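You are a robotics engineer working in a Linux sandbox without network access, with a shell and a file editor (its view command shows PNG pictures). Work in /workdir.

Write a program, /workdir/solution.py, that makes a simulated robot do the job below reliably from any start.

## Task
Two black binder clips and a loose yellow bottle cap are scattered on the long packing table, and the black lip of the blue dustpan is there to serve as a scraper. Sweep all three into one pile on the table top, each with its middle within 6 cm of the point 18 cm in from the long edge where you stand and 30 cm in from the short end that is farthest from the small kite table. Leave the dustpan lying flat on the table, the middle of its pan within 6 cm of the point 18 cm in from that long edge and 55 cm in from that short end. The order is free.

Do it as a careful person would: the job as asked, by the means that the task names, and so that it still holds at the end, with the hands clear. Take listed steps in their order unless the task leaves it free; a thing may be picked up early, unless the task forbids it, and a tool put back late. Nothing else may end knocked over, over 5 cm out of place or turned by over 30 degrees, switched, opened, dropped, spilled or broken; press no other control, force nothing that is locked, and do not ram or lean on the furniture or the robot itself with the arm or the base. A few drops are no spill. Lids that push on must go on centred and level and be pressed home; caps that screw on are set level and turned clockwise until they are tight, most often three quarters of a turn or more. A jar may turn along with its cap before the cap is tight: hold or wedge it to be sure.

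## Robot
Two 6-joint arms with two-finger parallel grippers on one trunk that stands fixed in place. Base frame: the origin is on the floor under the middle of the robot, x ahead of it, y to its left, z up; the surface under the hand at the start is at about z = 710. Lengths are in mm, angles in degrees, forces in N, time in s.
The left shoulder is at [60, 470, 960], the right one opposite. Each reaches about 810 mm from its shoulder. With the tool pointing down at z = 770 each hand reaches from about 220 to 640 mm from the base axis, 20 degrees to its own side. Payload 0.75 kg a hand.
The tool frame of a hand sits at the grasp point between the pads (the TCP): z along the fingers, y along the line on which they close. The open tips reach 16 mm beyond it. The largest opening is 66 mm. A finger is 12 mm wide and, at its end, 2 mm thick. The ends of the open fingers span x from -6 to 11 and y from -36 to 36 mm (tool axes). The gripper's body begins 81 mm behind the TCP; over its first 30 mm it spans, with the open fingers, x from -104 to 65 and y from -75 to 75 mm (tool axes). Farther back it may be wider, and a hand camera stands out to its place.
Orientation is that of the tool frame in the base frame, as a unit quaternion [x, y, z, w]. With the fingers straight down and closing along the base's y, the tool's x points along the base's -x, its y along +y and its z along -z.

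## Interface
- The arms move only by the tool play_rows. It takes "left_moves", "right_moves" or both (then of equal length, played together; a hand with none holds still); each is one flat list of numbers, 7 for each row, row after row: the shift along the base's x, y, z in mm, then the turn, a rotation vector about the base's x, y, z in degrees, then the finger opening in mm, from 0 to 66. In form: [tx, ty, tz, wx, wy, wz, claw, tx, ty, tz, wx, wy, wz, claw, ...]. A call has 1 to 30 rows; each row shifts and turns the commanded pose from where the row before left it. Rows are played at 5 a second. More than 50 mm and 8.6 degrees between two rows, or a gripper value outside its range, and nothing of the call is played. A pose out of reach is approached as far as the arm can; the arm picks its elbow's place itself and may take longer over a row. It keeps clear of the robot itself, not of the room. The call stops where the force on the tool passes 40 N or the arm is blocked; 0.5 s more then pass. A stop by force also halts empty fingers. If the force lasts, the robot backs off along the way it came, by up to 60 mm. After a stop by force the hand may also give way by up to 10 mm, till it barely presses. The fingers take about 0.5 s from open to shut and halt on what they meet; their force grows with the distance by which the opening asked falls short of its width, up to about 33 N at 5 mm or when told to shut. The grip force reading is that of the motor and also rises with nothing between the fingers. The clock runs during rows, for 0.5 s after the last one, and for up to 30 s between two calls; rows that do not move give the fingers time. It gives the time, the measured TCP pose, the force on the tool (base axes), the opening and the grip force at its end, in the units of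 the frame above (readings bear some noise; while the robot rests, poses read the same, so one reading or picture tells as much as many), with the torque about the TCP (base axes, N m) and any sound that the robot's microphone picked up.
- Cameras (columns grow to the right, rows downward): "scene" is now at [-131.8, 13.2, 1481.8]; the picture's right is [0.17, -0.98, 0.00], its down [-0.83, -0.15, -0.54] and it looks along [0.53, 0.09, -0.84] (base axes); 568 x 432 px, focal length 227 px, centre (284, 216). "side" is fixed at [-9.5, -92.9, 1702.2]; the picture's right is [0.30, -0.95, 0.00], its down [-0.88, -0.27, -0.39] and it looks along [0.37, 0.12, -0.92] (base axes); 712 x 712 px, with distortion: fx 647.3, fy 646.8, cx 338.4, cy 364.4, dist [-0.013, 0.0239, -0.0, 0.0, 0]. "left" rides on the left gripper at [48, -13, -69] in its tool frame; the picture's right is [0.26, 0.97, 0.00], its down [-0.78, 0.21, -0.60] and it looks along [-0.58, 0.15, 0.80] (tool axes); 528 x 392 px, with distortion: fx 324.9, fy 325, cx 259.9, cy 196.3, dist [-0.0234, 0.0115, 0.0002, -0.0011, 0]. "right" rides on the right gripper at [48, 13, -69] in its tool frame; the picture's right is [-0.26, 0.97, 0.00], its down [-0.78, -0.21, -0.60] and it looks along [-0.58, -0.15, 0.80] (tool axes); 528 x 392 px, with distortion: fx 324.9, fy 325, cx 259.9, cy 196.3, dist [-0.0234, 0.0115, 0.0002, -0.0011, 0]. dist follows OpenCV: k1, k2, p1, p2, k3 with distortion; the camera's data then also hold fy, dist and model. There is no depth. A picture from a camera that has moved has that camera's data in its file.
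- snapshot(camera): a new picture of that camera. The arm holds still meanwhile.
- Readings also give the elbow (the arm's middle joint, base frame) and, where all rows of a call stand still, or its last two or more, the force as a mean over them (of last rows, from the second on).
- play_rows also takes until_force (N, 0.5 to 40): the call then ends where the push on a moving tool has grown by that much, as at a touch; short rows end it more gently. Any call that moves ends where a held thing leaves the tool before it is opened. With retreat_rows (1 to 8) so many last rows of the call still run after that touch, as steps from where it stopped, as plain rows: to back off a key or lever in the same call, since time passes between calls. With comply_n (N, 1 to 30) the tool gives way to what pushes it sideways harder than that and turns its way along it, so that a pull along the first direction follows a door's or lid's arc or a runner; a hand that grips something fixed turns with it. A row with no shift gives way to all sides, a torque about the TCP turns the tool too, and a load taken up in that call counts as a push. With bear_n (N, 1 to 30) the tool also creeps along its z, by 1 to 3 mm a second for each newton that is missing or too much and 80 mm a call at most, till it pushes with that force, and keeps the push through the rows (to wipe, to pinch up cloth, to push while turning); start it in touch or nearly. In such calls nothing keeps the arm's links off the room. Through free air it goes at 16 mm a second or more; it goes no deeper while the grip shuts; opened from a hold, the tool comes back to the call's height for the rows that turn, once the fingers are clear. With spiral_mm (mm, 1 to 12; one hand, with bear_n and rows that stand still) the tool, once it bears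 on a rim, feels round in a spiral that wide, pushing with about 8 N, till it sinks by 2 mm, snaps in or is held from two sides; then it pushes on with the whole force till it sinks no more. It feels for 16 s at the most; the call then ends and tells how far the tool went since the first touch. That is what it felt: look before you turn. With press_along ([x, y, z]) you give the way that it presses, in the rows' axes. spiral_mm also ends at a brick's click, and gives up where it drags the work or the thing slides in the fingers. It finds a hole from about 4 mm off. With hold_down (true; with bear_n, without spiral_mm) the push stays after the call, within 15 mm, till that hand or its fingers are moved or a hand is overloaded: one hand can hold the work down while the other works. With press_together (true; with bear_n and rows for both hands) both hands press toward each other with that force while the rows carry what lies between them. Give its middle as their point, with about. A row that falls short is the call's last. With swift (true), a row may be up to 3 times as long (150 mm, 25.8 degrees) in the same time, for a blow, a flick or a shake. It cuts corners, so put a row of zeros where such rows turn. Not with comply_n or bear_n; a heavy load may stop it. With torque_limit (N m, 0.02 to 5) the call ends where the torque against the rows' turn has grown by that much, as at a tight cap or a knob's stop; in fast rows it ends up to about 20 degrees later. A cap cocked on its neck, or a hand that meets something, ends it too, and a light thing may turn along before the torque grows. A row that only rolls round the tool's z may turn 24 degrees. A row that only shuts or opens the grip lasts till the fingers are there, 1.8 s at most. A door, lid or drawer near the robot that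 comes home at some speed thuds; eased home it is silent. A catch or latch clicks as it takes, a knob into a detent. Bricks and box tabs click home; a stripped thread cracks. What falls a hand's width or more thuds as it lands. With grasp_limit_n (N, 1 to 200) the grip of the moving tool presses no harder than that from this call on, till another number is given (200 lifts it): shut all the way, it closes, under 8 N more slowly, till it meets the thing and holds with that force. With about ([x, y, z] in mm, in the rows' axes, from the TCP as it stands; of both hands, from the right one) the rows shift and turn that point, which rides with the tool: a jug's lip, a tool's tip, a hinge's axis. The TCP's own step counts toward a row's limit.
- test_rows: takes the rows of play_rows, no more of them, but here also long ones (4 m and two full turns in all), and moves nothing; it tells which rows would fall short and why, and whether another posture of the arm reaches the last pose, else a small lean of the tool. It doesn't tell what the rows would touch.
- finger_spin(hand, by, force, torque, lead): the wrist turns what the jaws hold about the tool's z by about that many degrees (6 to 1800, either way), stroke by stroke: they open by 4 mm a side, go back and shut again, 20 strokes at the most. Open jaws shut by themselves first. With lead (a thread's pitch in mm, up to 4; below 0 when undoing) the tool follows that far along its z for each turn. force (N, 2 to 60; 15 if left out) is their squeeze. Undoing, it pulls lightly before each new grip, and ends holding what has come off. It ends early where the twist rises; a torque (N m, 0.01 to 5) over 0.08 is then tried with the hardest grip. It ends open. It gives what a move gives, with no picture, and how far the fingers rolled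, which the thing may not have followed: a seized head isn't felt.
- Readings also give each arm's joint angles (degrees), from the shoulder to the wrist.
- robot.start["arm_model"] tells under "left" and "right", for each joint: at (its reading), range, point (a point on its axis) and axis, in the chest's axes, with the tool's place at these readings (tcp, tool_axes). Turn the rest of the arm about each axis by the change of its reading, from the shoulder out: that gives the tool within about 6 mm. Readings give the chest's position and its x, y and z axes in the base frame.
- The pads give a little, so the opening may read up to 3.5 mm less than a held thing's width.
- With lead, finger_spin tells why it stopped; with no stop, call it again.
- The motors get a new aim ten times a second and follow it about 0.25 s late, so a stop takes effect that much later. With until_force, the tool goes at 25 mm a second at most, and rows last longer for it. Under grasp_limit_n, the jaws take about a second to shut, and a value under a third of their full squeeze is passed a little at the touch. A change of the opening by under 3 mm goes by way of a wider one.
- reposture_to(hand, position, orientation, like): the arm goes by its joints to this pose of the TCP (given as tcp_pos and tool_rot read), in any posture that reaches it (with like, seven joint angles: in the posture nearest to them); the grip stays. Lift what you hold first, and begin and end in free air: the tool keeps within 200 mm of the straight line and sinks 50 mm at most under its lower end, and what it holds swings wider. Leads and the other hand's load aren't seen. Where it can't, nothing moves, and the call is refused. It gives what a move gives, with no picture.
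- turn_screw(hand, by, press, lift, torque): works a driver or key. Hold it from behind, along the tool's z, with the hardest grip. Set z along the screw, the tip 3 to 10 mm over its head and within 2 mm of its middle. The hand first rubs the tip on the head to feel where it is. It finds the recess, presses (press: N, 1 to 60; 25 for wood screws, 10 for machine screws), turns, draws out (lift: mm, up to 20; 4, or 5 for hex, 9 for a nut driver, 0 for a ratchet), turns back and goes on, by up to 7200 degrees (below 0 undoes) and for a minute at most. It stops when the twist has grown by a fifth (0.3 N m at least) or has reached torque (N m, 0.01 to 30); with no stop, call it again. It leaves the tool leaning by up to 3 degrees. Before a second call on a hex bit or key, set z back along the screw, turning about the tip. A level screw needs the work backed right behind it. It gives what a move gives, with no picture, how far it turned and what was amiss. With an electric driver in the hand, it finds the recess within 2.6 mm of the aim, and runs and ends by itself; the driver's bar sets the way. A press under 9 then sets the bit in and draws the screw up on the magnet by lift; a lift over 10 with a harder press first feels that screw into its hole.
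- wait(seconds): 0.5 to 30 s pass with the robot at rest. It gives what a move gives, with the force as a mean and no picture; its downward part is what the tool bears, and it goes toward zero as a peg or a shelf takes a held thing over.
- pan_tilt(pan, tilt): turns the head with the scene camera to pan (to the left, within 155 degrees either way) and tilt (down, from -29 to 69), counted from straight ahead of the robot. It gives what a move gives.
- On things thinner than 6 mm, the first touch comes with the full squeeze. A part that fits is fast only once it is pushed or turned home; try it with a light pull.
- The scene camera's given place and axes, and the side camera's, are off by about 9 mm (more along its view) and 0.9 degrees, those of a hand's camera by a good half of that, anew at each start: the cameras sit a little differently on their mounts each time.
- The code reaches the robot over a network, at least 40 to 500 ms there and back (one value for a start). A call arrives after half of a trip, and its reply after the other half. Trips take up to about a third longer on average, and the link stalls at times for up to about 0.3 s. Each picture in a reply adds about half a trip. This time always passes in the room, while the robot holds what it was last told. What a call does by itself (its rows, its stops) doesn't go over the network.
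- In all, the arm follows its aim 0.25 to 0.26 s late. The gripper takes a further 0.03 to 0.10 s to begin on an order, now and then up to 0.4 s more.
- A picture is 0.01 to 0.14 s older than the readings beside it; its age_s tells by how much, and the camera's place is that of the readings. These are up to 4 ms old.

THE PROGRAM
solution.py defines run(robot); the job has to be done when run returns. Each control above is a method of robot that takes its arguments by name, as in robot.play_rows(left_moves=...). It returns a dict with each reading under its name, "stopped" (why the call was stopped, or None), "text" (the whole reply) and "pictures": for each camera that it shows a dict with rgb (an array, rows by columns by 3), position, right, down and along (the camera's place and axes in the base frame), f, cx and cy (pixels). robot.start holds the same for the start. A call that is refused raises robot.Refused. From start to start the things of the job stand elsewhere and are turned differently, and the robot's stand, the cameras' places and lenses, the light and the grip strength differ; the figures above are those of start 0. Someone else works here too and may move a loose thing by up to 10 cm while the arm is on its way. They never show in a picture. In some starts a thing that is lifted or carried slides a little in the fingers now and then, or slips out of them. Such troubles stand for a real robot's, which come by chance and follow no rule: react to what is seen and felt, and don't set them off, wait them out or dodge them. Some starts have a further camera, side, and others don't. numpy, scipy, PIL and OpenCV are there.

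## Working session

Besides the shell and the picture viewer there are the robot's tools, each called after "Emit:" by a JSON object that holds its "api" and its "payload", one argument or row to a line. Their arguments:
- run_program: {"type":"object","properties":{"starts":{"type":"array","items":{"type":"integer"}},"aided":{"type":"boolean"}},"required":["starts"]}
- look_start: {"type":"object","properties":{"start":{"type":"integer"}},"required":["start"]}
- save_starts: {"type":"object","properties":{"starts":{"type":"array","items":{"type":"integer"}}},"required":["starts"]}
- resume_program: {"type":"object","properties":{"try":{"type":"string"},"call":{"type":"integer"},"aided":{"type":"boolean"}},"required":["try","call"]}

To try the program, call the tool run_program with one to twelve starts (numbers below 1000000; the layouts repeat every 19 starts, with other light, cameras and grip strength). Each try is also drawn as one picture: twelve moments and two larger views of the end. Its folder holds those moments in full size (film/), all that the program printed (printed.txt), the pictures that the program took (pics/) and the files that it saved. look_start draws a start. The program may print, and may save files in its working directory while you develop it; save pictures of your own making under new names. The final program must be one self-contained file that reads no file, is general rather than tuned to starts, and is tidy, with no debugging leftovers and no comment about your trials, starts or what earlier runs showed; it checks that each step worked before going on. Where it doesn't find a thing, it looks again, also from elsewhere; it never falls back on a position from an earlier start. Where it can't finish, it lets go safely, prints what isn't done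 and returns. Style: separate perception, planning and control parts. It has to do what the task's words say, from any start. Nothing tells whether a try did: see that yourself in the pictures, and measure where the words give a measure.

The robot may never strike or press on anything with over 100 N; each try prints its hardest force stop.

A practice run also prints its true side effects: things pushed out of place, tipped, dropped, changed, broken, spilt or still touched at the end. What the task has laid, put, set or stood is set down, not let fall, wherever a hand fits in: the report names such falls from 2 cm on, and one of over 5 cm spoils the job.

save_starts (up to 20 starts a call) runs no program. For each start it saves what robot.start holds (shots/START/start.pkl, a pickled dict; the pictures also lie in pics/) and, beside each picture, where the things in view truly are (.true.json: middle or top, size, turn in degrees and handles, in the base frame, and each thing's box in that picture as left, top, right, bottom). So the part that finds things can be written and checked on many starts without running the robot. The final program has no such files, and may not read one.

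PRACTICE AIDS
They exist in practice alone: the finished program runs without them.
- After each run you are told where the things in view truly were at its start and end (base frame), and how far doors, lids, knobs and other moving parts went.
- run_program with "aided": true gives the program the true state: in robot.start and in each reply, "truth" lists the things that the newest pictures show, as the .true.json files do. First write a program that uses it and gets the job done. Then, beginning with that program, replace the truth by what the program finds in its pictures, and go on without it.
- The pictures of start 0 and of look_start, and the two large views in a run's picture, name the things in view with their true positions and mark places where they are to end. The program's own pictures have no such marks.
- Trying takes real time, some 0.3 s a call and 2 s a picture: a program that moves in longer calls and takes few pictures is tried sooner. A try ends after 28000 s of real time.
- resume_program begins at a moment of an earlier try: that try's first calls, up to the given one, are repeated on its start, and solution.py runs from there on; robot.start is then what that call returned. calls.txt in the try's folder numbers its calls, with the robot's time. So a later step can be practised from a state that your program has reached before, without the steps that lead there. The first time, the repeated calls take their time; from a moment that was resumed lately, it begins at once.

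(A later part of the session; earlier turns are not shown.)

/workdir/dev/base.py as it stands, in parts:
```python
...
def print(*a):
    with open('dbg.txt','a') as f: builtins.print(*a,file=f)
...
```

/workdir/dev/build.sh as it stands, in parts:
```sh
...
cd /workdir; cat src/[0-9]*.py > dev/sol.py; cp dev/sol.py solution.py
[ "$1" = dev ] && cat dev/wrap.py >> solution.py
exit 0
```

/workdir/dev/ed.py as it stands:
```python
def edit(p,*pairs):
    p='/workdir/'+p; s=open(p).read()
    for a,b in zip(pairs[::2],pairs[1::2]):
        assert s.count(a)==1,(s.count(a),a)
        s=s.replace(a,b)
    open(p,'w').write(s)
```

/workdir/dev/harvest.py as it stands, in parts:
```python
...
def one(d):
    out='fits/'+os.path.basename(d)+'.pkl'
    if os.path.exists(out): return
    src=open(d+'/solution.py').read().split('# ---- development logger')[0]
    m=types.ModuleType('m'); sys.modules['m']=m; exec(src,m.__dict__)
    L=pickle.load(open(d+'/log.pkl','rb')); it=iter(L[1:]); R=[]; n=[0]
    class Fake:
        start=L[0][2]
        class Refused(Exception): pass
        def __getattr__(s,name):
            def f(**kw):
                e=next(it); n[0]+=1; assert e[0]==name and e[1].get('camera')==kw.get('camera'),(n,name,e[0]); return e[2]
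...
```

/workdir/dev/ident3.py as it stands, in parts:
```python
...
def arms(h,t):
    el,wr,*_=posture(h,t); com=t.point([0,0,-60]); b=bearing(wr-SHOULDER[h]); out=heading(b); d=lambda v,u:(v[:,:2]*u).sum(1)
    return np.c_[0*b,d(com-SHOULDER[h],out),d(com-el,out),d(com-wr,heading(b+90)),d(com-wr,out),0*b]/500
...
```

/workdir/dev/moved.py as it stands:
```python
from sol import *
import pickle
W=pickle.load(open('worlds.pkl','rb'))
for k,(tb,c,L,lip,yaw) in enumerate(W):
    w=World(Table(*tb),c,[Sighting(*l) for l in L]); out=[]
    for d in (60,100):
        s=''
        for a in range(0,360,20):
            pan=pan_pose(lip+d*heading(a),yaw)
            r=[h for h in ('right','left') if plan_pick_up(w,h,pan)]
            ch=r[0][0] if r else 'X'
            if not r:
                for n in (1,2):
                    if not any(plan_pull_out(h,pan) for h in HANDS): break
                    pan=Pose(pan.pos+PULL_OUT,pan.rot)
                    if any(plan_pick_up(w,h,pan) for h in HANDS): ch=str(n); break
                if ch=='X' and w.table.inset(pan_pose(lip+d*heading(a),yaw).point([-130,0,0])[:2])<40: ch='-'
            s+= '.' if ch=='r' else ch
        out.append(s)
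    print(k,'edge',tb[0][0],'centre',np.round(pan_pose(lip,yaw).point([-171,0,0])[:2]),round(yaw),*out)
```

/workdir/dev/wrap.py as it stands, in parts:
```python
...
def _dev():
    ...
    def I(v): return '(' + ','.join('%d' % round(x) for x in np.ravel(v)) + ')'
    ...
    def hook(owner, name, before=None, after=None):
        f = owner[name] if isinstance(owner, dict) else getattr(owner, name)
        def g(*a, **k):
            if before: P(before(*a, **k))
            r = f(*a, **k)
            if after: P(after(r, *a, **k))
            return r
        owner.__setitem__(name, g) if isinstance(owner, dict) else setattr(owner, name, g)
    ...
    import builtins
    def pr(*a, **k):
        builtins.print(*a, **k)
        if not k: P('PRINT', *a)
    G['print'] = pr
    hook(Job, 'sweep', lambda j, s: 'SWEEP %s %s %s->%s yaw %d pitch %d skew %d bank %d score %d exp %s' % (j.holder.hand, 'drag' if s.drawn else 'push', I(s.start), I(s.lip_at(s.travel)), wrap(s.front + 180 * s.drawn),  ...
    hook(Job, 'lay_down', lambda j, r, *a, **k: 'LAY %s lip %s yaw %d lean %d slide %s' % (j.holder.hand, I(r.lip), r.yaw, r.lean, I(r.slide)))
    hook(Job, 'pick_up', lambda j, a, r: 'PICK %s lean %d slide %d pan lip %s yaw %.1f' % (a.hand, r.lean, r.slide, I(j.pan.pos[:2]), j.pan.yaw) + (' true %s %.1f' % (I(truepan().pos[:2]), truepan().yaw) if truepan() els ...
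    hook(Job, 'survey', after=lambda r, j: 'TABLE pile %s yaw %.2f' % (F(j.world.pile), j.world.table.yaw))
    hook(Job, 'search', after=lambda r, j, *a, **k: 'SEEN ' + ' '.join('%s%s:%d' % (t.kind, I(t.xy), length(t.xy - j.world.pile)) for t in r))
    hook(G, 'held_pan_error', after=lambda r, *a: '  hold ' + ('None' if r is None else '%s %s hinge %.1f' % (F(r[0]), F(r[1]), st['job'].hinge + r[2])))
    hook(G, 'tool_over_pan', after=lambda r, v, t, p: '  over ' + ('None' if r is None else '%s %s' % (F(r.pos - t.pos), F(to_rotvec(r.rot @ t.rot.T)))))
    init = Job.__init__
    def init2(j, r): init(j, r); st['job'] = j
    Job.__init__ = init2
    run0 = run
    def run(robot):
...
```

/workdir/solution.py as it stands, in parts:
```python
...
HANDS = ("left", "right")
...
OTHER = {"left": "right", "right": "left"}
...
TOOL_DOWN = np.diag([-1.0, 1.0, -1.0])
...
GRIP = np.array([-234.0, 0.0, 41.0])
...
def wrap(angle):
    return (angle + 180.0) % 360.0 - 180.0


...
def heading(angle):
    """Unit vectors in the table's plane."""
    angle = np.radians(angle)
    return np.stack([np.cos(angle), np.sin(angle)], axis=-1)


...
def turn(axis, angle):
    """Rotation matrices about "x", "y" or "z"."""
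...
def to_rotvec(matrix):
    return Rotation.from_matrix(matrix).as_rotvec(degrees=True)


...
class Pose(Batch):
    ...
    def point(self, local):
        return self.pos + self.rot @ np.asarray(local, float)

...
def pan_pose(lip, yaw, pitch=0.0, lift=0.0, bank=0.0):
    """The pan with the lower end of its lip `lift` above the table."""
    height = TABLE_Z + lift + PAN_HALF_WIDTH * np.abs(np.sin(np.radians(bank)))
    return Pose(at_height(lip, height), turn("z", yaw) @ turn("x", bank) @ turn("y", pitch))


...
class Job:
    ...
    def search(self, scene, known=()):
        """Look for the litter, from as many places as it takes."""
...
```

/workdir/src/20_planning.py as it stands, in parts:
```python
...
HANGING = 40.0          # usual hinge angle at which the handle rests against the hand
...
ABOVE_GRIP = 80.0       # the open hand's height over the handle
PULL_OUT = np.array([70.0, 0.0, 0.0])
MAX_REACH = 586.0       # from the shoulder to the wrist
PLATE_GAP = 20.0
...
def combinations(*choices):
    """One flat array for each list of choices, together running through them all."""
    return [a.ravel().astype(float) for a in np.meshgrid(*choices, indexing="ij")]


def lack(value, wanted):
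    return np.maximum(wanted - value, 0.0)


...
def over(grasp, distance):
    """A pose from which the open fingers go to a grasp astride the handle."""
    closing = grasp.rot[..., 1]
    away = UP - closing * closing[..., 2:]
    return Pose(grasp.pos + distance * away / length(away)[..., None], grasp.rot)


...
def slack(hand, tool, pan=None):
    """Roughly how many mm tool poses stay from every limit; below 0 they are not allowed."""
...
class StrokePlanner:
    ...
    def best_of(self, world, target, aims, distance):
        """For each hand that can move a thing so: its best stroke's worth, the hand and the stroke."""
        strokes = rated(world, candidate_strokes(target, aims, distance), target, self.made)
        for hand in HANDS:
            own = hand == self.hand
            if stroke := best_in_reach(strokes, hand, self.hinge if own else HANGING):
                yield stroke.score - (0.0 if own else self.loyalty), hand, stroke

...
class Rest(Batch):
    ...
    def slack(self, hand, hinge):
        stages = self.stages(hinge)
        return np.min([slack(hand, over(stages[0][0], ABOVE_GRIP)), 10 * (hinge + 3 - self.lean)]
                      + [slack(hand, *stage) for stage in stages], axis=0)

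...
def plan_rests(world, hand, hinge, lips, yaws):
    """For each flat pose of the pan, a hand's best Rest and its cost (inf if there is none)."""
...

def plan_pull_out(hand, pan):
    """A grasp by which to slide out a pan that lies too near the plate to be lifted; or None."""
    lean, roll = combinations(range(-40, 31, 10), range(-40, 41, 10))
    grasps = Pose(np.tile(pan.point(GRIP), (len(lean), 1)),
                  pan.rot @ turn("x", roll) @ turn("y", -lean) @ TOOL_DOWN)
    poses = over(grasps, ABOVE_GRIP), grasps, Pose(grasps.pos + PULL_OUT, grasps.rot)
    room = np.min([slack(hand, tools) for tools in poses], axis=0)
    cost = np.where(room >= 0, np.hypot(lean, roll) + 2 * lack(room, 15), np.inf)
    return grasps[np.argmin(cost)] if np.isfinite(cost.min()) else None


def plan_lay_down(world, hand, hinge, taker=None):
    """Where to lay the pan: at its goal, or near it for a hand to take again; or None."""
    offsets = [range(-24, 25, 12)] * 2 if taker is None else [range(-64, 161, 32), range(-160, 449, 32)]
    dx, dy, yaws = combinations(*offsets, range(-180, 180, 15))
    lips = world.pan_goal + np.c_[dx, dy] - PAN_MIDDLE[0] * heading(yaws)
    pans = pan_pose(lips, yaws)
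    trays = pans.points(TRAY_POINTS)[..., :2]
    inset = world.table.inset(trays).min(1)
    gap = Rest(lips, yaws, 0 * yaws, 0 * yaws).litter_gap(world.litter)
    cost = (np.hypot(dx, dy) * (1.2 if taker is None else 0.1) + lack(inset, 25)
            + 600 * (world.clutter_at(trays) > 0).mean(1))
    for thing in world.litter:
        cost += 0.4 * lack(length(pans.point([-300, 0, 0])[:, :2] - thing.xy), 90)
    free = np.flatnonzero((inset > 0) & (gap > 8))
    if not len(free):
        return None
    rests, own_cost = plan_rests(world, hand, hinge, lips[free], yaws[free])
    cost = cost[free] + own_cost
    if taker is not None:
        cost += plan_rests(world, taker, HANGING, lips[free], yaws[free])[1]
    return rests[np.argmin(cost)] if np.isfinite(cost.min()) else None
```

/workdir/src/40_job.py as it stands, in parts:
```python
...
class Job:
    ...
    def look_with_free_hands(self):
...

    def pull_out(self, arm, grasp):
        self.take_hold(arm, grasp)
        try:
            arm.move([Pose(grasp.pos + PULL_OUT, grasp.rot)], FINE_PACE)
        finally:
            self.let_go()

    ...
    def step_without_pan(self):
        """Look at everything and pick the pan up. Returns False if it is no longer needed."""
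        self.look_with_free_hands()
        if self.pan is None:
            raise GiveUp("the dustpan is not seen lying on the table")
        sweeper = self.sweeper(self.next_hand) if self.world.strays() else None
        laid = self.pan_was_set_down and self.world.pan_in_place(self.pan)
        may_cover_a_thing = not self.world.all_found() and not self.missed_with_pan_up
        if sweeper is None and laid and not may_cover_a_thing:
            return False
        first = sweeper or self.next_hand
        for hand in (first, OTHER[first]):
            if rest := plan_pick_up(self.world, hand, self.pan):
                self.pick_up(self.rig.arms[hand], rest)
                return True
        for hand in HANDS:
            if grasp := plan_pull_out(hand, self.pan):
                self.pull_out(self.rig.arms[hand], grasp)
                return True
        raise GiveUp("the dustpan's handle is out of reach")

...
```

```bash
cd /workdir/dev && python - <<'E'
from ed import edit
import re
s=open('../src/20_planning.py').read(); a=s.index('def plan_pull_out'); b=s.index('def plan_lay_down')
edit('src/20_planning.py',s[a:b],'''def plan_pull_out(world, hand, pan):
    """For a pan that cannot be lifted where it lies: a grasp and where to slide it; or None."""
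    dx, dy, spin = combinations(range(0, 161, 40), (-60, 0, 60), (-25, 0, 25))
    yaws = pan.yaw + spin
    lips = pan.point(GRIP)[:2] + np.c_[dx, dy] - GRIP[0] * heading(yaws)
    place_cost = np.hypot(dx, dy) + 3 * np.abs(spin) + plan_rests(world, hand, HANGING, lips, yaws)[1]
    lean, roll, flip = combinations(range(-40, 21, 10), range(-40, 41, 10), (0, 180))
    holds = turn("x", roll) @ turn("y", -lean) @ turn("z", flip) @ TOOL_DOWN
    grasps, ends = (Pose(np.tile(pose.point(GRIP), (len(holds), 1)), pose.rot @ holds)
                    for pose in (pan, pan_pose(lips, yaws)[np.argmin(place_cost)]))
    room = np.min([slack(hand, tools) for tools in (over(grasps, ABOVE_GRIP), grasps, ends)], axis=0)
    cost = np.where(room >= 0, np.hypot(lean, roll) + flip + 2 * lack(room, 15), np.inf)
    best = np.argmin(cost)
    return (grasps[best], ends[best]) if np.isfinite(cost[best] + place_cost.min()) else None


''','PULL_OUT = np.array([70.0, 0.0, 0.0])\n','')
edit('src/40_job.py','def pull_out(self, arm, grasp):','def pull_out(self, arm, grasp, end):','[Pose(grasp.pos + PULL_OUT, grasp.rot)]','[end]',
'''        for hand in HANDS:
            if grasp := plan_pull_out(hand, self.pan):
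                self.pull_out(self.rig.arms[hand], grasp)
''','''        for hand in (first, OTHER[first]):
            if pull := plan_pull_out(self.world, hand, self.pan):
                self.pull_out(self.rig.arms[hand], *pull)
''')
s=open('moved.py').read(); a=s.index('                for n in (1,2)'); b=s.index("                if ch=='X' and")
edit('dev/moved.py',s[a:b],"""                p=plan_pull_out(w,'right',pan) or plan_pull_out(w,'left',pan)
                if p: ch='f' if abs(wrap(p[0].yaw-yaw))>90 else str(round(abs(np.degrees(np.arcsin(p[0].rot[2,1])))/10))
""")
E
./build.sh dev; python moved.py
# practice-only prelude: shove the pan toward the plate first, so that the pull-out gets exercised
cat > shove.py <<'E'


_work = Job.work
def work(j):
    j.look_with_free_hands(); arm = j.rig.arms['right']; pan = j.pan
    lean, roll = combinations(range(-40, 21, 10), range(-40, 41, 10))
    holds = turn("x", roll) @ turn("y", -lean) @ turn("z", 180 * (abs(pan.yaw) > 150)) @ TOOL_DOWN
    g = Pose(np.tile(pan.point(GRIP), (len(holds), 1)), pan.rot @ holds)
    e = Pose(g.pos + ([-30, -90, 0] if abs(pan.yaw) > 150 else [-80, 0, 0]), g.rot)
    room = np.min([slack('right', t) for t in (g, e, over(g, 80), over(e, 80))], axis=0)
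    b = np.argmin(np.where(room > 3, np.hypot(lean, roll) + 2 * lack(room, 15), np.inf))
    for _ in range(3):
        try: j.pull_out(arm, g[b], e[b]); break
        except Setback as s: print('prelude', s); break
    _work(j)
Job.work = work
E
python - <<'E'
from ed import edit
edit('dev/wrap.py',"    hook(Job, 'survey',","""    hook(Job, 'pull_out', lambda j, a, g, e: 'PULL %s %s->%s rel %s pan lip %s yaw %.1f' % (a.hand, I(g.pos), I(e.pos), I(to_rotvec(j.pan.rot.T @ g.rot @ TOOL_DOWN)), I(j.pan.pos[:2]), j.pan.yaw))
    hook(Job, 'survey',""")
E
./build.sh dev; cat shove.py >> ../solution.py
```

```text
0 edge 220.0 centre [ 368. -259.] 4 ......0000000..... .....001111100....
1 edge 170.0 centre [ 404. -316.] -88 .................. ..................
2 edge 220.0 centre [ 316. -333.] 86 ........121....... .......23432......
3 edge 220.0 centre [ 333. -232.] -86 .................. .......12321......
4 edge 170.0 centre [ 321. -333.] -180 ......000001111... ......00011111111.
5 edge 220.0 centre [ 392. -301.] 88 .................. ..................
6 edge 220.0 centre [ 362. -250.] 0 .....000000000.... .....000000000....
7 edge 170.0 centre [ 313. -282.] -93 ........111....... .......23432......
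8 edge 220.0 centre [ 399. -318.] -3 .......00000...... ......0000000.....
9 edge 220.0 centre [ 338. -379.] 86 .................. ........222.......
10 edge 170.0 centre [ 333. -240.] -93 .................. .......12221......
11 edge 220.0 centre [ 410. -367.] 90 .................. ..................
12 edge 220.0 centre [ 314. -384.] 90 .................. .......23332......
13 edge 220.0 centre [ 329. -325.] 89 .................. .......12321......
14 edge 220.0 centre [ 402. -345.] 3 ........000....... ......0000000.....
15 edge 270.0 centre [ 436. -207.] 1 .................. ........000.......
16 edge 170.0 centre [ 308. -392.] 90 ........121....... .......33433......
17 edge 120.0 centre [ 309. -318.] 90 ........111....... .......23432......
18 edge 220.0 centre [ 402. -264.] -177 .................. .........0........
```

Emit:
{"api": "run_program", "payload": {
  "starts": [0,4,6,7,17,1901,1902,1914],
  "aided": true
}}

```text
start 0: the program ran to its end; ended at 286 s after 159 calls; force stops 0; side effects: none; picture: runs/017_start0/film.png
truly, at the start (base frame, mm): binder clip middle [359.0, 332.0, 718.0], turned 10.0 degrees; packing table front top [350.0, -310.0, 710.0], turned -90.0 degrees; binder clip middle [484.0, 26.0, 718.0], turned 141.0 degrees; lid middle [320.0, 30.0, 717.0], turned -90.0 degrees; dustpan middle [370.0, -261.0, 742.0], turned 4.0 degrees
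truly, at the end (base frame, mm): binder clip middle [393.0, 175.0, 718.0], turned 9.0 degrees; packing table front top [350.0, -310.0, 710.0], turned -90.0 degrees; binder clip middle [416.0, 127.0, 718.0], turned 125.0 degrees; lid middle [381.0, 131.0, 717.0], turned -71.0 degrees; dustpan middle [378.0, -59.0, 742.0], turned -60.0 degrees
The clips and the cap are in the pile, and the dustpan lies at its place.

start 4: the program ran to its end; ended at 180 s after 107 calls; force stops 0; side effects: none; picture: runs/017_start4/film.png
truly, at the start (base frame, mm): binder clip middle [417.0, 196.0, 718.0], turned 90.0 degrees; packing table front top [300.0, -360.0, 710.0], turned -90.0 degrees; binder clip middle [478.0, -105.0, 718.0], turned 163.0 degrees; lid middle [270.0, -20.0, 717.0], turned -90.0 degrees; dustpan middle [322.0, -336.0, 742.0], turned -179.0 degrees
truly, at the end (base frame, mm): binder clip middle [360.0, 115.0, 718.0], turned 60.0 degrees; packing table front top [300.0, -360.0, 710.0], turned -90.0 degrees; binder clip middle [359.0, 65.0, 718.0], turned 144.0 degrees; lid middle [332.0, 80.0, 717.0], turned -94.0 degrees; dustpan middle [355.0, -110.0, 742.0], turned -75.0 degrees
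Trying again: the dustpan is not where it was seen
The clips and the cap are in the pile, and the dustpan lies at its place.

start 6: the program ran to its end; ended at 205 s after 115 calls; force stops 1, the hardest at 40 N; side effects: none; picture: runs/017_start6/film.png
truly, at the start (base frame, mm): binder clip middle [314.0, 371.0, 718.0], turned 152.0 degrees; packing table front top [350.0, -210.0, 710.0], turned -90.0 degrees; binder clip middle [545.0, 71.0, 718.0], turned 111.0 degrees; lid middle [320.0, 130.0, 717.0], turned -90.0 degrees; dustpan middle [365.0, -252.0, 742.0], turned 0.0 degrees
truly, at the end (base frame, mm): binder clip middle [400.0, 252.0, 718.0], turned -172.0 degrees; packing table front top [350.0, -210.0, 710.0], turned -90.0 degrees; binder clip middle [413.0, 196.0, 718.0], turned 173.0 degrees; lid middle [384.0, 217.0, 717.0], turned -84.0 degrees; dustpan middle [380.0, 37.0, 742.0], turned -62.0 degrees
prelude the right arm stopped: stopped in row 1 (right hand): the force on the tool passed its limit at 40 N (the readings are from after the stop); the commanded pose is now the measured one
Trying again: the right arm stopped: stopped in row 7 (right hand): the held thing left the tool; the commanded pose is now the measured one
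The clips and the cap are in the pile, and the dustpan lies at its place.

start 7: the program ran to its end; ended at 238 s after 134 calls; force stops 0; side effects: none; picture: runs/017_start7/film.png
truly, at the start (base frame, mm): binder clip middle [422.0, 299.0, 718.0], turned 134.0 degrees; packing table front top [300.0, -360.0, 710.0], turned -90.0 degrees; binder clip middle [447.0, 51.0, 718.0], turned -39.0 degrees; lid middle [270.0, -20.0, 717.0], turned -90.0 degrees; dustpan middle [313.0, -286.0, 742.0], turned -93.0 degrees
truly, at the end (base frame, mm): binder clip middle [373.0, 113.0, 718.0], turned -137.0 degrees; packing table front top [300.0, -360.0, 710.0], turned -90.0 degrees; binder clip middle [390.0, 83.0, 718.0], turned -62.0 degrees; lid middle [339.0, 73.0, 717.0], turned -96.0 degrees; dustpan middle [345.0, -106.0, 742.0], turned -76.0 degrees
The clips and the cap are in the pile, and the dustpan lies at its place.

start 17: the program ran to its end; ended at 217 s after 124 calls; force stops 0; side effects: none; picture: runs/017_start17/film.png
truly, at the start (base frame, mm): binder clip middle [335.0, 320.0, 718.0], turned 134.0 degrees; packing table front top [250.0, -310.0, 710.0], turned -90.0 degrees; binder clip middle [403.0, 6.0, 718.0], turned -74.0 degrees; lid middle [220.0, 30.0, 717.0], turned -90.0 degrees; dustpan middle [310.0, -318.0, 742.0], turned 90.0 degrees; kite sleeve middle [770.0, 200.0, 712.0], its own corners [[390.0, 226.0, 710.0], [390.0, 174.0, 710.0], [1130.0, 174.0, 713.0], [1130.0, 226.0, 713.0]], 100% lying open; kite sleeve middle [782.0, 292.0, 712.0], its own corners [[402.0, 318.0, 710.0], [402.0, 266.0, 710.0], [1142.0, 266.0, 713.0], [1142.0, 318.0, 713.0]],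 100% lying open; kite sleeve middle [794.0, 384.0, 712.0], its own corners [[414.0, 410.0, 710.0], [414.0, 358.0, 710.0], [1154.0, 358.0, 713.0], [1154.0, 410.0, 713.0]], 100% lying open
truly, at the end (base frame, mm): binder clip middle [305.0, 150.0, 718.0], turned 172.0 degrees; packing table front top [250.0, -310.0, 710.0], turned -90.0 degrees; binder clip middle [346.0, 113.0, 718.0], turned -91.0 degrees; lid middle [303.0, 108.0, 717.0], turned -84.0 degrees; dustpan middle [329.0, -60.0, 742.0], turned -103.0 degrees
prelude the dustpan is not where it was seen
The clips and the cap are in the pile, and the dustpan lies at its place.

start 1901: the program ran to its end; ended at 220 s after 135 calls; force stops 1, the hardest at 40 N; side effects: none; picture: runs/017_start1901/film.png
truly, at the start (base frame, mm): binder clip middle [241.0, 77.0, 718.0], turned -7.0 degrees; packing table front top [300.0, -410.0, 710.0], turned -90.0 degrees; binder clip middle [473.0, -76.0, 718.0], turned -43.0 degrees; lid middle [270.0, -70.0, 717.0], turned -90.0 degrees; dustpan middle [405.0, -322.0, 742.0], turned -88.0 degrees
truly, at the end (base frame, mm): binder clip middle [328.0, 53.0, 718.0], turned 21.0 degrees; packing table front top [300.0, -410.0, 710.0], turned -90.0 degrees; binder clip middle [381.0, 45.0, 718.0], turned -49.0 degrees; lid middle [352.0, 10.0, 717.0], turned -99.0 degrees; dustpan middle [416.0, -211.0, 742.0], turned -179.0 degrees
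Trying again: the dustpan is not under the hand
Trying again: the dustpan is not under the hand
Trying again: the left arm stopped: stopped in row 4 (left hand): the force on the tool passed its limit at 40 N (the readings are from after the stop); the commanded pose is now the measured one
The clips and the cap are in the pile, and the dustpan lies at its place.

start 1902: the program ran to its end; ended at 207 s after 129 calls; force stops 0; side effects: none; picture: runs/017_start1902/film.png
truly, at the start (base frame, mm): binder clip middle [337.0, 146.0, 718.0], turned 130.0 degrees; packing table front top [350.0, -410.0, 710.0], turned -90.0 degrees; binder clip middle [545.0, -66.0, 718.0], turned -131.0 degrees; lid middle [320.0, -70.0, 717.0], turned -90.0 degrees; dustpan middle [316.0, -332.0, 742.0], turned 86.0 degrees
truly, at the end (base frame, mm): binder clip middle [392.0, 59.0, 718.0], turned 83.0 degrees; packing table front top [350.0, -410.0, 710.0], turned -90.0 degrees; binder clip middle [421.0, 11.0, 718.0], turned -116.0 degrees; lid middle [384.0, 30.0, 717.0], turned -87.0 degrees; dustpan middle [368.0, -146.0, 742.0], turned -60.0 degrees
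Trying again: the dustpan left the fingers
The clips and the cap are in the pile, and the dustpan lies at its place.

start 1914: the program ran to its end; ended at 222 s after 128 calls; force stops 0; side effects: none; picture: runs/017_start1914/film.png
truly, at the start (base frame, mm): binder clip middle [291.0, 272.0, 718.0], turned -4.0 degrees; packing table front top [350.0, -410.0, 710.0], turned -90.0 degrees; binder clip middle [538.0, -103.0, 718.0], turned 72.0 degrees; lid middle [320.0, -70.0, 717.0], turned -90.0 degrees; dustpan middle [402.0, -348.0, 742.0], turned 2.0 degrees
truly, at the end (base frame, mm): binder clip middle [407.0, 46.0, 718.0], turned 82.0 degrees; packing table front top [350.0, -410.0, 710.0], turned -90.0 degrees; binder clip middle [411.0, 18.0, 718.0], turned 49.0 degrees; lid middle [374.0, 20.0, 717.0], turned -98.0 degrees; dustpan middle [388.0, -150.0, 742.0], turned -62.0 degrees
The clips and the cap are in the pile, and the dustpan lies at its place.
```

```bash
cd /workdir/runs; grep -h PULL 017*/dbg.txt | cut -c1-150; echo; sed -n 1,24p 017_start6/dbg.txt | cut -c1-200; echo; grep -v '^ *[0-9]* *[0-9.]*     [lr] ' 017_start1901/dbg.txt | grep -v '   hold (' | cut -c1-170;  grep -B8 -A4 'STOP' 017_start1901/dbg.txt | cut -c1-220
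```

```text
  6   9.4 PULL right (307,-265,751)->(227,-265,751) rel (10,20,2) pan lip (540,-248) yaw 4.1
 19  32.7 PULL right (231,-265,751)->(311,-265,751) rel (10,20,2) pan lip (464,-238) yaw 6.6
  7   9.2 PULL right (311,-380,751)->(231,-380,751) rel (30,0,0) pan lip (312,-146) yaw 89.7
  7   8.8 PULL right (403,-255,751)->(323,-255,751) rel (0,0,0) pan lip (410,-489) yaw -88.4
  6   9.0 PULL right (312,-395,751)->(232,-395,751) rel (30,0,0) pan lip (328,-161) yaw 86.1
 18  23.5 PULL right (234,-393,751)->(274,-393,751) rel (30,0,0) pan lip (245,-159) yaw 87.4
  6   8.9 PULL right (337,-349,751)->(257,-349,751) rel (0,10,0) pan lip (571,-338) yaw 2.6
 18  28.4 PULL right (260,-349,751)->(300,-349,751) rel (0,0,0) pan lip (494,-338) yaw 2.7
  6   9.1 PULL right (384,-333,751)->(354,-423,751) rel (0,0,180) pan lip (150,-336) yaw -179.4
 18  28.8 PULL right (354,-415,751)->(394,-355,751) rel (10,0,0) pan lip (120,-418) yaw -179.4
 26  41.1 PULL right (403,-450,751)->(403,-450,751) rel (10,0,0) pan lip (170,-456) yaw -178.5
  6   9.2 PULL right (302,-252,751)->(222,-252,751) rel (0,30,0) pan lip (536,-250) yaw 0.4
 29  52.7 PULL right (278,-202,751)->(318,-202,751) rel (0,0,0) pan lip (506,-257) yaw -13.6
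  6   8.8 PULL right (318,-219,751)->(238,-219,751) rel (-20,-10,2) pan lip (307,-453) yaw -92.7
 18  33.1 PULL right (237,-223,751)->(277,-223,751) rel (-20,-10,2) pan lip (222,-457) yaw -93.9

  5   9.2 TABLE pile (404.4,239.7) yaw 0.41
  6   9.2 SEEN cap(324,129):136 clip(561,76):226 clip(323,381):163
  6   9.2 PULL right (302,-252,751)->(222,-252,751) rel (0,30,0) pan lip (536,-250) yaw 0.4
  9  15.4   over (-4.9,-5.2,2.1) (-3.0,-0.3,0.1)
 12  20.5     r 1 tcp(308,-245,757) op66 F2 lip(536,-251) z(0,0) y0 p0 rel(0,30,1) g(-229,7,47) l(320,130) b(314,371) b(545,71) STOP stopped in row 1 (right hand): the force on the tool passed its lim
 12  20.5 PRINT prelude the right arm stopped: stopped in row 1 (right hand): the force on the tool passed its limit at 40 N (the readings are from after the stop); the commanded pose is now the measu
 14  25.0 SEEN cap(324,129):136 clip(561,76):226 clip(323,381):163
 14  25.0 PICK right lean 8 slide 0 pan lip (537,-250) yaw 0.4 true (536,-251) 0.3
 17  30.7   over (3.2,-0.4,-1.8) (-2.5,-0.1,-0.7)
 21  36.4     r 3 tcp(302,-249,753) op21 F5 lip(537,-251) z(0,0) y0 p0 rel(0,-8,0) g(-236,2,43)
 22  37.7     r 3 tcp(305,-250,776) op22 F14 lip(537,-249) z(-1,-1) y0 p5 rel(0,-14,0) g(-237,2,43)
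 23  41.6     r 16 tcp(356,-251,944) op21 F12 lip(557,-256) z(92,94) y0 p25 rel(0,-33,1) g(-241,3,42)
 24  41.6   hold (4.2,-2.9,-5.2) (-0.8,-0.0,-1.1) hinge 33.2
 24  41.6 SEEN cap(324,129):136 clip(561,76):226 clip(323,381):163
 24  41.6 LAY right lip (465,-209) yaw -60 lean 0 slide (0)
 25  45.5     r 11 tcp(365,-161,948) op0 F18 lip(506,-259) z(0,0) y-13 p0 rel(-2,-5,-15) g(-160,62,238) STOP stopped in row 7 (right hand): the held thing left the tool; the commanded pose is now the 
 25  45.5 PRINT Trying again: the right arm stopped: stopped in row 7 (right hand): the held thing left the tool; the commanded pose is now the measured one
 26  47.2     r 3 tcp(365,-162,948) op66 F9 lip(506,-259) z(0,0) y-13 p0 rel(-2,-5,-15) g(-160,61,238)
 29  52.7 SEEN cap(324,129):136 clip(561,76):226 clip(323,381):163
 29  52.7 PULL right (278,-202,751)->(318,-202,751) rel (0,0,0) pan lip (506,-257) yaw -13.6
 32  58.9   over (4.1,-1.8,-0.2) (-2.6,-0.6,-0.8)
 36  64.7     r 3 tcp(273,-199,749) op20 F6 lip(506,-260) z(0,0) y-14 p0 rel(0,0,1) g(-241,2,39)
 37  66.2     r 4 tcp(316,-198,749) op20 F14 lip(549,-257) z(0,0) y-13 p0 rel(0,0,0) g(-240,2,39)
 38  67.9     r 3 tcp(318,-198,749) op66 F11 lip(550,-257) z(0,0) y-13 p0 rel(0,0,0) g(-239,2,39)

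  5   8.8 TABLE pile (355.8,39.9) yaw 0.19
  7   8.8 SEEN cap(272,-71):138 clip(461,-87):165 clip(243,62):114
  7   8.8 PULL right (403,-255,751)->(323,-255,751) rel (0,0,0) pan lip (410,-489) yaw -88.4
 10  16.8   over (2.1,1.7,0.3) (-2.0,1.4,3.3)
 20  32.4 SEEN cap(272,-71):138 clip(461,-87):165 clip(242,61):115
 20  32.4 PICK right lean 8 slide 35 pan lip (338,-488) yaw -87.3 true (337,-494) -87.1
 23  43.3   over (5.3,1.1,0.0) (-2.7,1.5,3.4)
 31  53.4 SEEN cap(272,-71):138 clip(461,-88):165 clip(243,62):115
 31  53.4 SWEEP right push (459,-171)->(323,-35) yaw 135 pitch 47 skew 0 bank 0 score 159 exp (268,-67) (354,19) (243,62)
 42  76.1 SEEN cap(269,-67):137 clip(361,24):16 clip(242,62):115
 42  76.1 SWEEP right drag (211,-119)->(318,-136) yaw 171 pitch 39 skew 0 bank 0 score -4 exp (358,-81) (361,24) (242,62)
 54  93.6 SEEN cap(364,-84):123 clip(361,24):16 clip(243,62):115
 54  93.6 SWEEP right push (367,-119)->(359,-4) yaw 93 pitch 47 skew 0 bank 0 score 146 exp (358,12) (361,24) (243,62)
 66 109.7 SEEN cap(355,11):29 clip(363,34):9 clip(242,63):115
 66 109.7 LAY right lip (504,-230) yaw -45 lean 8 slide (0)
 76 132.3 SEEN cap(355,11):28 clip(363,35):9 clip(243,65):115
 76 132.3 PICK left lean 24 slide 0 pan lip (510,-223) yaw -44.4 true (509,-225) -44.2
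 80 138.1   over None
 83 139.6   over None
 83 139.6 PRINT Trying again: the dustpan is not under the hand
 86 143.2 SEEN cap(355,11):29 clip(363,35):9 clip(243,65):115
 86 143.2 PICK left lean 24 slide 0 pan lip (510,-223) yaw -44.4 true (509,-225) -44.2
 89 148.0   over None
 92 149.8   over None
 92 149.8 PRINT Trying again: the dustpan is not under the hand
 95 153.3 SEEN cap(355,11):29 clip(363,35):9 clip(243,64):115
 95 153.3 PICK left lean 24 slide 0 pan lip (510,-223) yaw -44.5 true (509,-225) -44.2
 98 158.1   over (-8.1,-3.6,16.4) (6.3,3.8,4.6)
100 161.7 PRINT Trying again: the left arm stopped: stopped in row 4 (left hand): the force on the tool passed its limit at 40 N (the readings are from after the stop); t
103 165.4 SEEN cap(355,11):29 clip(363,35):9 clip(243,65):115
103 165.4 PICK right lean 8 slide 0 pan lip (545,-226) yaw -37.8 true (545,-228) -37.6
106 171.8   over (4.4,-2.3,0.3) (-2.9,0.5,2.8)
114 181.8 SEEN cap(355,11):29 clip(364,34):9 clip(243,64):115
114 181.8 SWEEP right drag (169,3)->(301,-33) yaw 175 pitch 47 skew 11 bank 0 score 158 exp (355,11) (364,34) (334,44)
126 206.2 SEEN cap(355,11):29 clip(335,36):21 clip(368,34):13
126 206.2 LAY right lip (239,-210) yaw -180 lean 8 slide (0)
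135 219.7 SEEN cap(355,11):28 clip(335,36):21 clip(367,34):12
135 219.7 PRINT The clips and the cap are in the pile, and the dustpan lies at its place.
135 219.7 END l(352,10) b(328,53) b(381,45) pan middle (8,1)
 86 143.2 SEEN cap(355,11):29 clip(363,35):9 clip(243,65):115
 86 143.2 PICK left lean 24 slide 0 pan lip (510,-223) yaw -44.4 true (509,-225) -44.2
 89 148.0   over None
 92 149.8   over None
 92 149.8 PRINT Trying again: the dustpan is not under the hand
 95 153.3 SEEN cap(355,11):29 clip(363,35):9 clip(243,64):115
 95 153.3 PICK left lean 24 slide 0 pan lip (510,-223) yaw -44.5 true (509,-225) -44.2
 98 158.1   over (-8.1,-3.6,16.4) (6.3,3.8,4.6)
100 161.7     l 4 tcp(357,-73,778) op66 F10 lip(544,-231) z(54,55) y-38 p-14 rel(-4,-14,-4) g(-233,7,75) STOP stopped in row 4 (left hand): the force on the tool passed its limit at 40 N (the readings are from after the 
100 161.7 PRINT Trying again: the left arm stopped: stopped in row 4 (left hand): the force on the tool passed its limit at 40 N (the readings are from after the stop); the commanded pose is now the measured one
103 165.4 SEEN cap(355,11):29 clip(363,35):9 clip(243,65):115
103 165.4 PICK right lean 8 slide 0 pan lip (545,-226) yaw -37.8 true (545,-228) -37.6
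106 171.8   over (4.4,-2.3,0.3) (-2.9,0.5,2.8)
```

```bash
cd /workdir/runs && for r in 017_start0 017_start7 017_start17; do echo == $r; grep -v '^ *[0-9]* *[0-9.]*     [lr] ' $r/dbg.txt | grep -v '   hold (\|  over (' | cut -c1-150; done
```

```text
== 017_start0
  5   9.4 TABLE pile (401.5,140.3) yaw 0.28
  6   9.4 SEEN cap(323,29):136 clip(494,37):138 clip(363,314):178
  6   9.4 PULL right (307,-265,751)->(227,-265,751) rel (10,20,2) pan lip (540,-248) yaw 4.1
 19  32.7 SEEN cap(323,29):135 clip(494,37):138 clip(362,314):178
 19  32.7 PULL right (231,-265,751)->(311,-265,751) rel (10,20,2) pan lip (464,-238) yaw 6.6
 32  54.3 SEEN cap(323,29):135 clip(494,37):138 clip(363,314):178
 32  54.3 PICK right lean 8 slide 0 pan lip (550,-226) yaw 7.6 true (551,-226) 7.5
 42  71.5 SEEN cap(323,29):135 clip(363,314):178 clip(494,37):138
 42  71.5 LAY right lip (371,-260) yaw -90 lean 0 slide (0)
 51  94.2 SEEN cap(324,30):135 clip(363,315):178 clip(494,37):138
 51  94.2 PICK left lean 24 slide 0 pan lip (379,-249) yaw -89.8 true (377,-252) -89.7
 65 115.0 SEEN cap(324,30):135 clip(494,37):138 clip(362,314):178
 65 115.0 SWEEP left drag (312,374)->(358,173) yaw 102 pitch 47 skew 0 bank 0 score 168 exp (324,30) (494,37) (398,154)
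 76 136.3 SEEN cap(323,29):135 clip(396,159):19 clip(494,37):138
 76 136.3 SWEEP left drag (290,-8)->(375,87) yaw -131 pitch 39 skew 0 bank 0 score 148 exp (395,110) (396,159) (494,37)
 88 160.5 SEEN cap(400,112):28 clip(396,158):18 clip(497,40):138
 88 160.5 SWEEP left drag (522,-37)->(412,78) yaw -46 pitch 39 skew 0 bank 0 score 154 exp (400,112) (396,158) (417,124)
 99 178.6 SEEN cap(401,112):28 clip(432,109):43 clip(396,158):18
 99 178.6 SWEEP left drag (460,42)->(435,100) yaw -66 pitch 39 skew 0 bank 0 score 102 exp (399,118) (423,129) (396,158)
110 193.1 SEEN cap(401,113):27 clip(432,114):39 clip(396,158):18
110 193.1 SWEEP left drag (481,34)->(424,53) yaw -18 pitch 39 skew 0 bank 0 score 85 exp (401,113) (415,120) (396,158)
121 208.6 SEEN cap(401,113):27 clip(432,114):40 clip(396,158):18
121 208.6 LAY left lip (462,-212) yaw -60 lean 16 slide (0)
130 225.8 SEEN cap(401,113):26 clip(396,158):18 clip(431,115):38
130 225.8 PICK right lean 8 slide 0 pan lip (474,-222) yaw -61.3 true (475,-224) -61.0
141 245.1 SEEN cap(400,113):27 clip(431,114):39 clip(396,158):18
141 245.1 SWEEP right push (403,44)->(374,96) yaw 108 pitch 31 skew -11 bank 0 score 59 exp (397,121) (423,130) (396,158)
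150 262.3 SEEN cap(386,132):17 clip(427,135):25 clip(396,159):19
150 262.3 LAY right lip (462,-212) yaw -60 lean 8 slide (0)
159 285.9 SEEN cap(387,132):17 clip(427,135):25 clip(396,159):19
159 285.9 PRINT The clips and the cap are in the pile, and the dustpan lies at its place.
159 285.9 END l(381,131) b(393,175) b(416,127) pan middle (1,6)
== 017_start7
  5   8.8 TABLE pile (355.6,89.6) yaw 0.36
  6   8.8 SEEN cap(273,-21):138 clip(433,307):230 clip(435,38):94
  6   8.8 PULL right (318,-219,751)->(238,-219,751) rel (-20,-10,2) pan lip (307,-453) yaw -92.7
 18  33.1 SEEN cap(273,-21):138 clip(433,307):230 clip(435,38):95
 18  33.1 PULL right (237,-223,751)->(277,-223,751) rel (-20,-10,2) pan lip (222,-457) yaw -93.9
 30  56.7 SEEN cap(273,-21):138 clip(433,307):230 clip(435,38):95
 30  56.7 PICK right lean 8 slide 70 pan lip (262,-451) yaw -95.2 true (259,-456) -95.2
 40  76.4 SEEN cap(273,-21):138 clip(433,307):230 clip(435,37):95
 40  76.4 SWEEP right drag (490,-59)->(378,6) yaw -9 pitch 47 skew 21 bank 0 score 93 exp (273,-21) (433,307) (361,71)
 51  92.7 SEEN cap(273,-21):138 clip(373,65):29 clip(433,307):230
 51  92.7 LAY right lip (357,-278) yaw -90 lean 8 slide (0)
 60 115.5 SEEN cap(273,-21):138 clip(433,307):230 clip(371,67):27
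 60 115.5 PICK left lean 24 slide 0 pan lip (361,-268) yaw -92.1 true (362,-271) -91.6
 70 130.4 SEEN cap(273,-21):138 clip(433,307):230 clip(372,66):29
 70 130.4 SWEEP left drag (268,-86)->(345,17) yaw -126 pitch 31 skew 0 bank 0 score 135 exp (339,67) (433,307) (372,66)
 81 146.0 SEEN cap(343,72):21 clip(433,307):230 clip(374,65):30
 81 146.0 SWEEP left drag (520,372)->(422,130) yaw 89 pitch 55 skew 21 bank 5 score 71 exp (343,72) (375,106) (374,65)
 93 169.7 SEEN cap(343,71):22 clip(371,55):37 clip(389,124):47
 93 169.7 SWEEP left push (425,181)->(364,150) yaw -153 pitch 47 skew 0 bank 0 score 98 exp (343,71) (371,55) (366,112)
103 190.2 SEEN cap(343,71):21 clip(370,54):38 clip(368,112):26
103 190.2 SWEEP left drag (370,-19)->(370,40) yaw -90 pitch 39 skew 0 bank 0 score 98 exp (343,71) (370,71) (368,112)
114 205.4 SEEN cap(343,72):21 clip(369,127):39 clip(376,75):25
114 205.4 SWEEP left drag (436,155)->(398,108) yaw 40 pitch 47 skew -11 bank 0 score 79 exp (343,72) (357,114) (376,75)
125 220.5 SEEN cap(343,72):21 clip(375,77):23 clip(362,122):32
125 220.5 LAY left lip (388,-274) yaw -75 lean 24 slide (0)
134 237.4 SEEN cap(344,73):20 clip(375,75):24 clip(362,122):33
134 237.4 PRINT The clips and the cap are in the pile, and the dustpan lies at its place.
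134 237.4 END l(339,73) b(373,113) b(390,83) pan middle (1,6)
== 017_start17
  5   9.2 TABLE pile (307.3,138.3) yaw 0.21
  7   9.2 SEEN clip(386,1):158 clip(346,327):192 cap(214,20):150
  7   9.2 PULL right (311,-380,751)->(231,-380,751) rel (30,0,0) pan lip (312,-146) yaw 89.7
  9  14.3 PRINT prelude the dustpan is not where it was seen
 12  16.6 SEEN clip(386,1):158 clip(346,327):192 cap(214,20):151
 12  16.6 PICK right lean 8 slide 35 pan lip (314,-62) yaw 89.6 true (313,-61) 89.7
 25  37.1 SEEN clip(386,1):158 clip(346,327):192 cap(214,20):150
 25  37.1 SWEEP right push (413,-51)->(327,116) yaw 106 pitch 39 skew -11 bank 0 score 160 exp (327,133) (346,327) (214,20)
 37  56.7 SEEN clip(323,131):17 clip(346,327):192 cap(213,20):151
 37  56.7 LAY right lip (340,-262) yaw -90 lean 8 slide (0)
 48  89.8 SEEN clip(323,131):17 clip(346,327):192 cap(213,19):151
 48  89.8 PICK left lean 24 slide 0 pan lip (351,-257) yaw -90.1 true (350,-259) -90.0
 62 113.4 SEEN clip(323,130):17 clip(346,327):192
 71 124.7 SEEN clip(323,130):17 clip(346,327):192
 71 124.7 SWEEP left drag (419,386)->(377,178) yaw 78 pitch 39 skew 0 bank 5 score 93 exp (323,130) (312,160)
 83 147.0 SEEN clip(320,105):35 clip(322,163):29 cap(215,31):141
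 83 147.0 SWEEP left drag (229,-65)->(326,25) yaw -137 pitch 31 skew 0 bank 0 score 222 exp (320,105) (322,163) (298,108)
 95 171.6 SEEN cap(310,107):31 clip(322,163):28 clip(332,105):41
 95 171.6 SWEEP left drag (385,44)->(369,103) yaw -74 pitch 39 skew 0 bank 0 score 94 exp (307,118) (322,163) (327,124)
106 185.7 SEEN cap(307,109):28 clip(321,174):38 clip(331,119):30
106 185.7 SWEEP left push (359,220)->(321,174) yaw -140 pitch 47 skew -11 bank 0 score 87 exp (307,109) (310,162) (331,119)
115 198.4 SEEN cap(307,108):30 clip(330,112):34 clip(307,163):24
115 198.4 LAY left lip (278,-226) yaw -105 lean 24 slide (70)
124 216.2 SEEN cap(307,107):30 clip(331,113):34 clip(307,163):24
124 216.2 PRINT The clips and the cap are in the pile, and the dustpan lies at its place.
124 216.2 END l(303,108) b(305,150) b(346,113) pan middle (11,2)
```

```bash
cd /workdir/dev && cat > short.py <<'E'
import glob,re,sys,numpy as np
R=[]
for f in sorted(sum([glob.glob('/workdir/runs/%s/dbg.txt'%a) for a in sys.argv[1:]],[])):
    seen=None; sw=None
    for l in open(f):
        if 'PRINT' in l: sw=None
        if ' SEEN ' in l:
            S=[(k,np.array([int(a),int(b)])) for k,a,b in re.findall(r'(cap|clip)\((-?\d+),(-?\d+)\)',l)]
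            if sw and len(S)==len(seen):
                kind,yaw,pitch,E=sw; i=np.argmax([np.hypot(*(e-s[1])) for e,s in zip(E,seen)]); k=seen[i][0]
                a=np.radians(yaw+180*(kind=='drag')); u=np.array([np.cos(a),np.sin(a)]); v=np.array([-u[1],u[0]])
                C=[p for kk,p in S if kk==k and np.hypot(*(p-E[i]))<60 and abs((p-E[i])@v)<25]
                if C:
                    p=min(C,key=lambda p:p@u); R.append((kind,k,pitch,round((E[i]-seen[i][1])@u),round((p-E[i])@u)))
            seen=S; sw=None
        m=re.search(r'SWEEP \w+ (\w+) .* yaw (-?\d+) pitch (\d+).* exp (.*)',l)
        if m: sw=(m[1],int(m[2]),int(m[3]),[np.array([int(a),int(b)]) for a,b in re.findall(r'\((-?\d+),(-?\d+)\)',m[4])])
for kind in('push','drag'):
    for k in('cap','clip'):
        for lo,hi in((0,55),(55,999)): print(kind,k,lo,sorted(r[4] for r in R if r[:2]==(kind,k) and lo<=r[3]<hi))
E
python short.py '01[567]*'
sed -i "s/src=open(d+'\/solution.py').read().split('# ---- development logger')\[0\]/src=open(d+'\/solution.py').read(); src=src.split('# ---- development logger')[0]+src.split('\\\\n_dev()')[1]/" harvest.py
export OMP_NUM_THREADS=1 OPENBLAS_NUM_THREADS=1; python harvest.py '017*'; python fs.py tool_over_pan
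```

```text
push cap 0 [26]
push cap 55 [-1, 3, 4, 6, 6, 7, 9, 15]
push clip 0 [-9, -7, -6, -6, -4, -3, -2, -1, 0, 2, 2, 2, 3, 4, 18]
push clip 55 [-15, -12, -6, -6, -5, -4, -4, -4, -3, -1, -1, -1, -1, 0, 0, 1, 5]
drag cap 0 [4]
drag cap 55 [0, 1, 2, 2, 2, 3, 3, 4, 4, 4, 4, 5, 5, 6, 6, 6, 6, 6, 7, 7, 8, 8, 8, 8, 9, 9]
drag clip 0 [-20, -18, -17, -11, -9, -7, -6, -6, -3, -2, -2, 0, 3, 4, 4, 4, 7, 9, 19, 21]
drag clip 55 [-21, -21, -20, -20, -19, -18, -16, -16, -15, -15, -15, -15, -15, -14, -14, -14, -13, -13, -13, -12, -12, -11, -11, -10, -9, -9, -9, -9, -8, -7, -7, -6, -6, -5, -4, -4, -2, -2, -2, -1, 1, 2, 2, 4, 12]
tool_over_pan 99 failed 3
[[0.73 0.66 0.73 0.74 0.77 0.  ]
 [0.84 0.75 0.82 0.85 0.85 0.  ]
 [0.91 0.81 0.92 0.96 0.98 0.  ]
 [0.96 0.93 0.99 1.   1.   0.  ]
 [1.   1.   1.   1.   1.   0.05]]
017_start1901 98 True [0.73 0.69 0.73 0.74 0.77 0.05] [-8.14 -3.63 16.35  6.28  3.82  4.6 ] 358
017_start1901 89 False [0.73 0.66 0.74 0.76 0.78 0.05] [-7.77 -3.41 18.56  6.18  4.33  4.47] 361
017_start6 44 True [0.84 0.83 0.85 0.85 0.85 0.  ] [ 4.32 -0.77  0.19 -2.36 -0.89 -0.73] 510
017_start1902 9 True [0.9  0.8  0.85 0.9  1.   0.  ] [-0.04  0.4   1.84 -1.3   1.46 -1.86] 493
016_start1911 9 True [0.9  0.82 0.86 0.91 1.   0.  ] [0.48 1.05 1.8  1.85 0.56 0.42] 888
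016_start1913 28 True [0.9  0.91 0.92 0.92 0.92 0.  ] [ 2.28  2.26  0.29  0.49  1.37 -1.15] 469
017_start1902 21 True [0.9  0.75 0.82 0.99 1.   0.  ] [-1.5   2.4   1.39 -2.04  0.28 -2.12] 387
015_start99 38 True [0.9  0.82 0.91 0.98 0.98 0.01] [-2.79 -0.06 -1.82 -2.19 -1.12  3.25] 401
017_start17 51 True [0.91 0.78 0.95 0.99 1.   0.03] [-0.06  0.22 -0.67 -1.86 -0.3   1.9 ] 288
```

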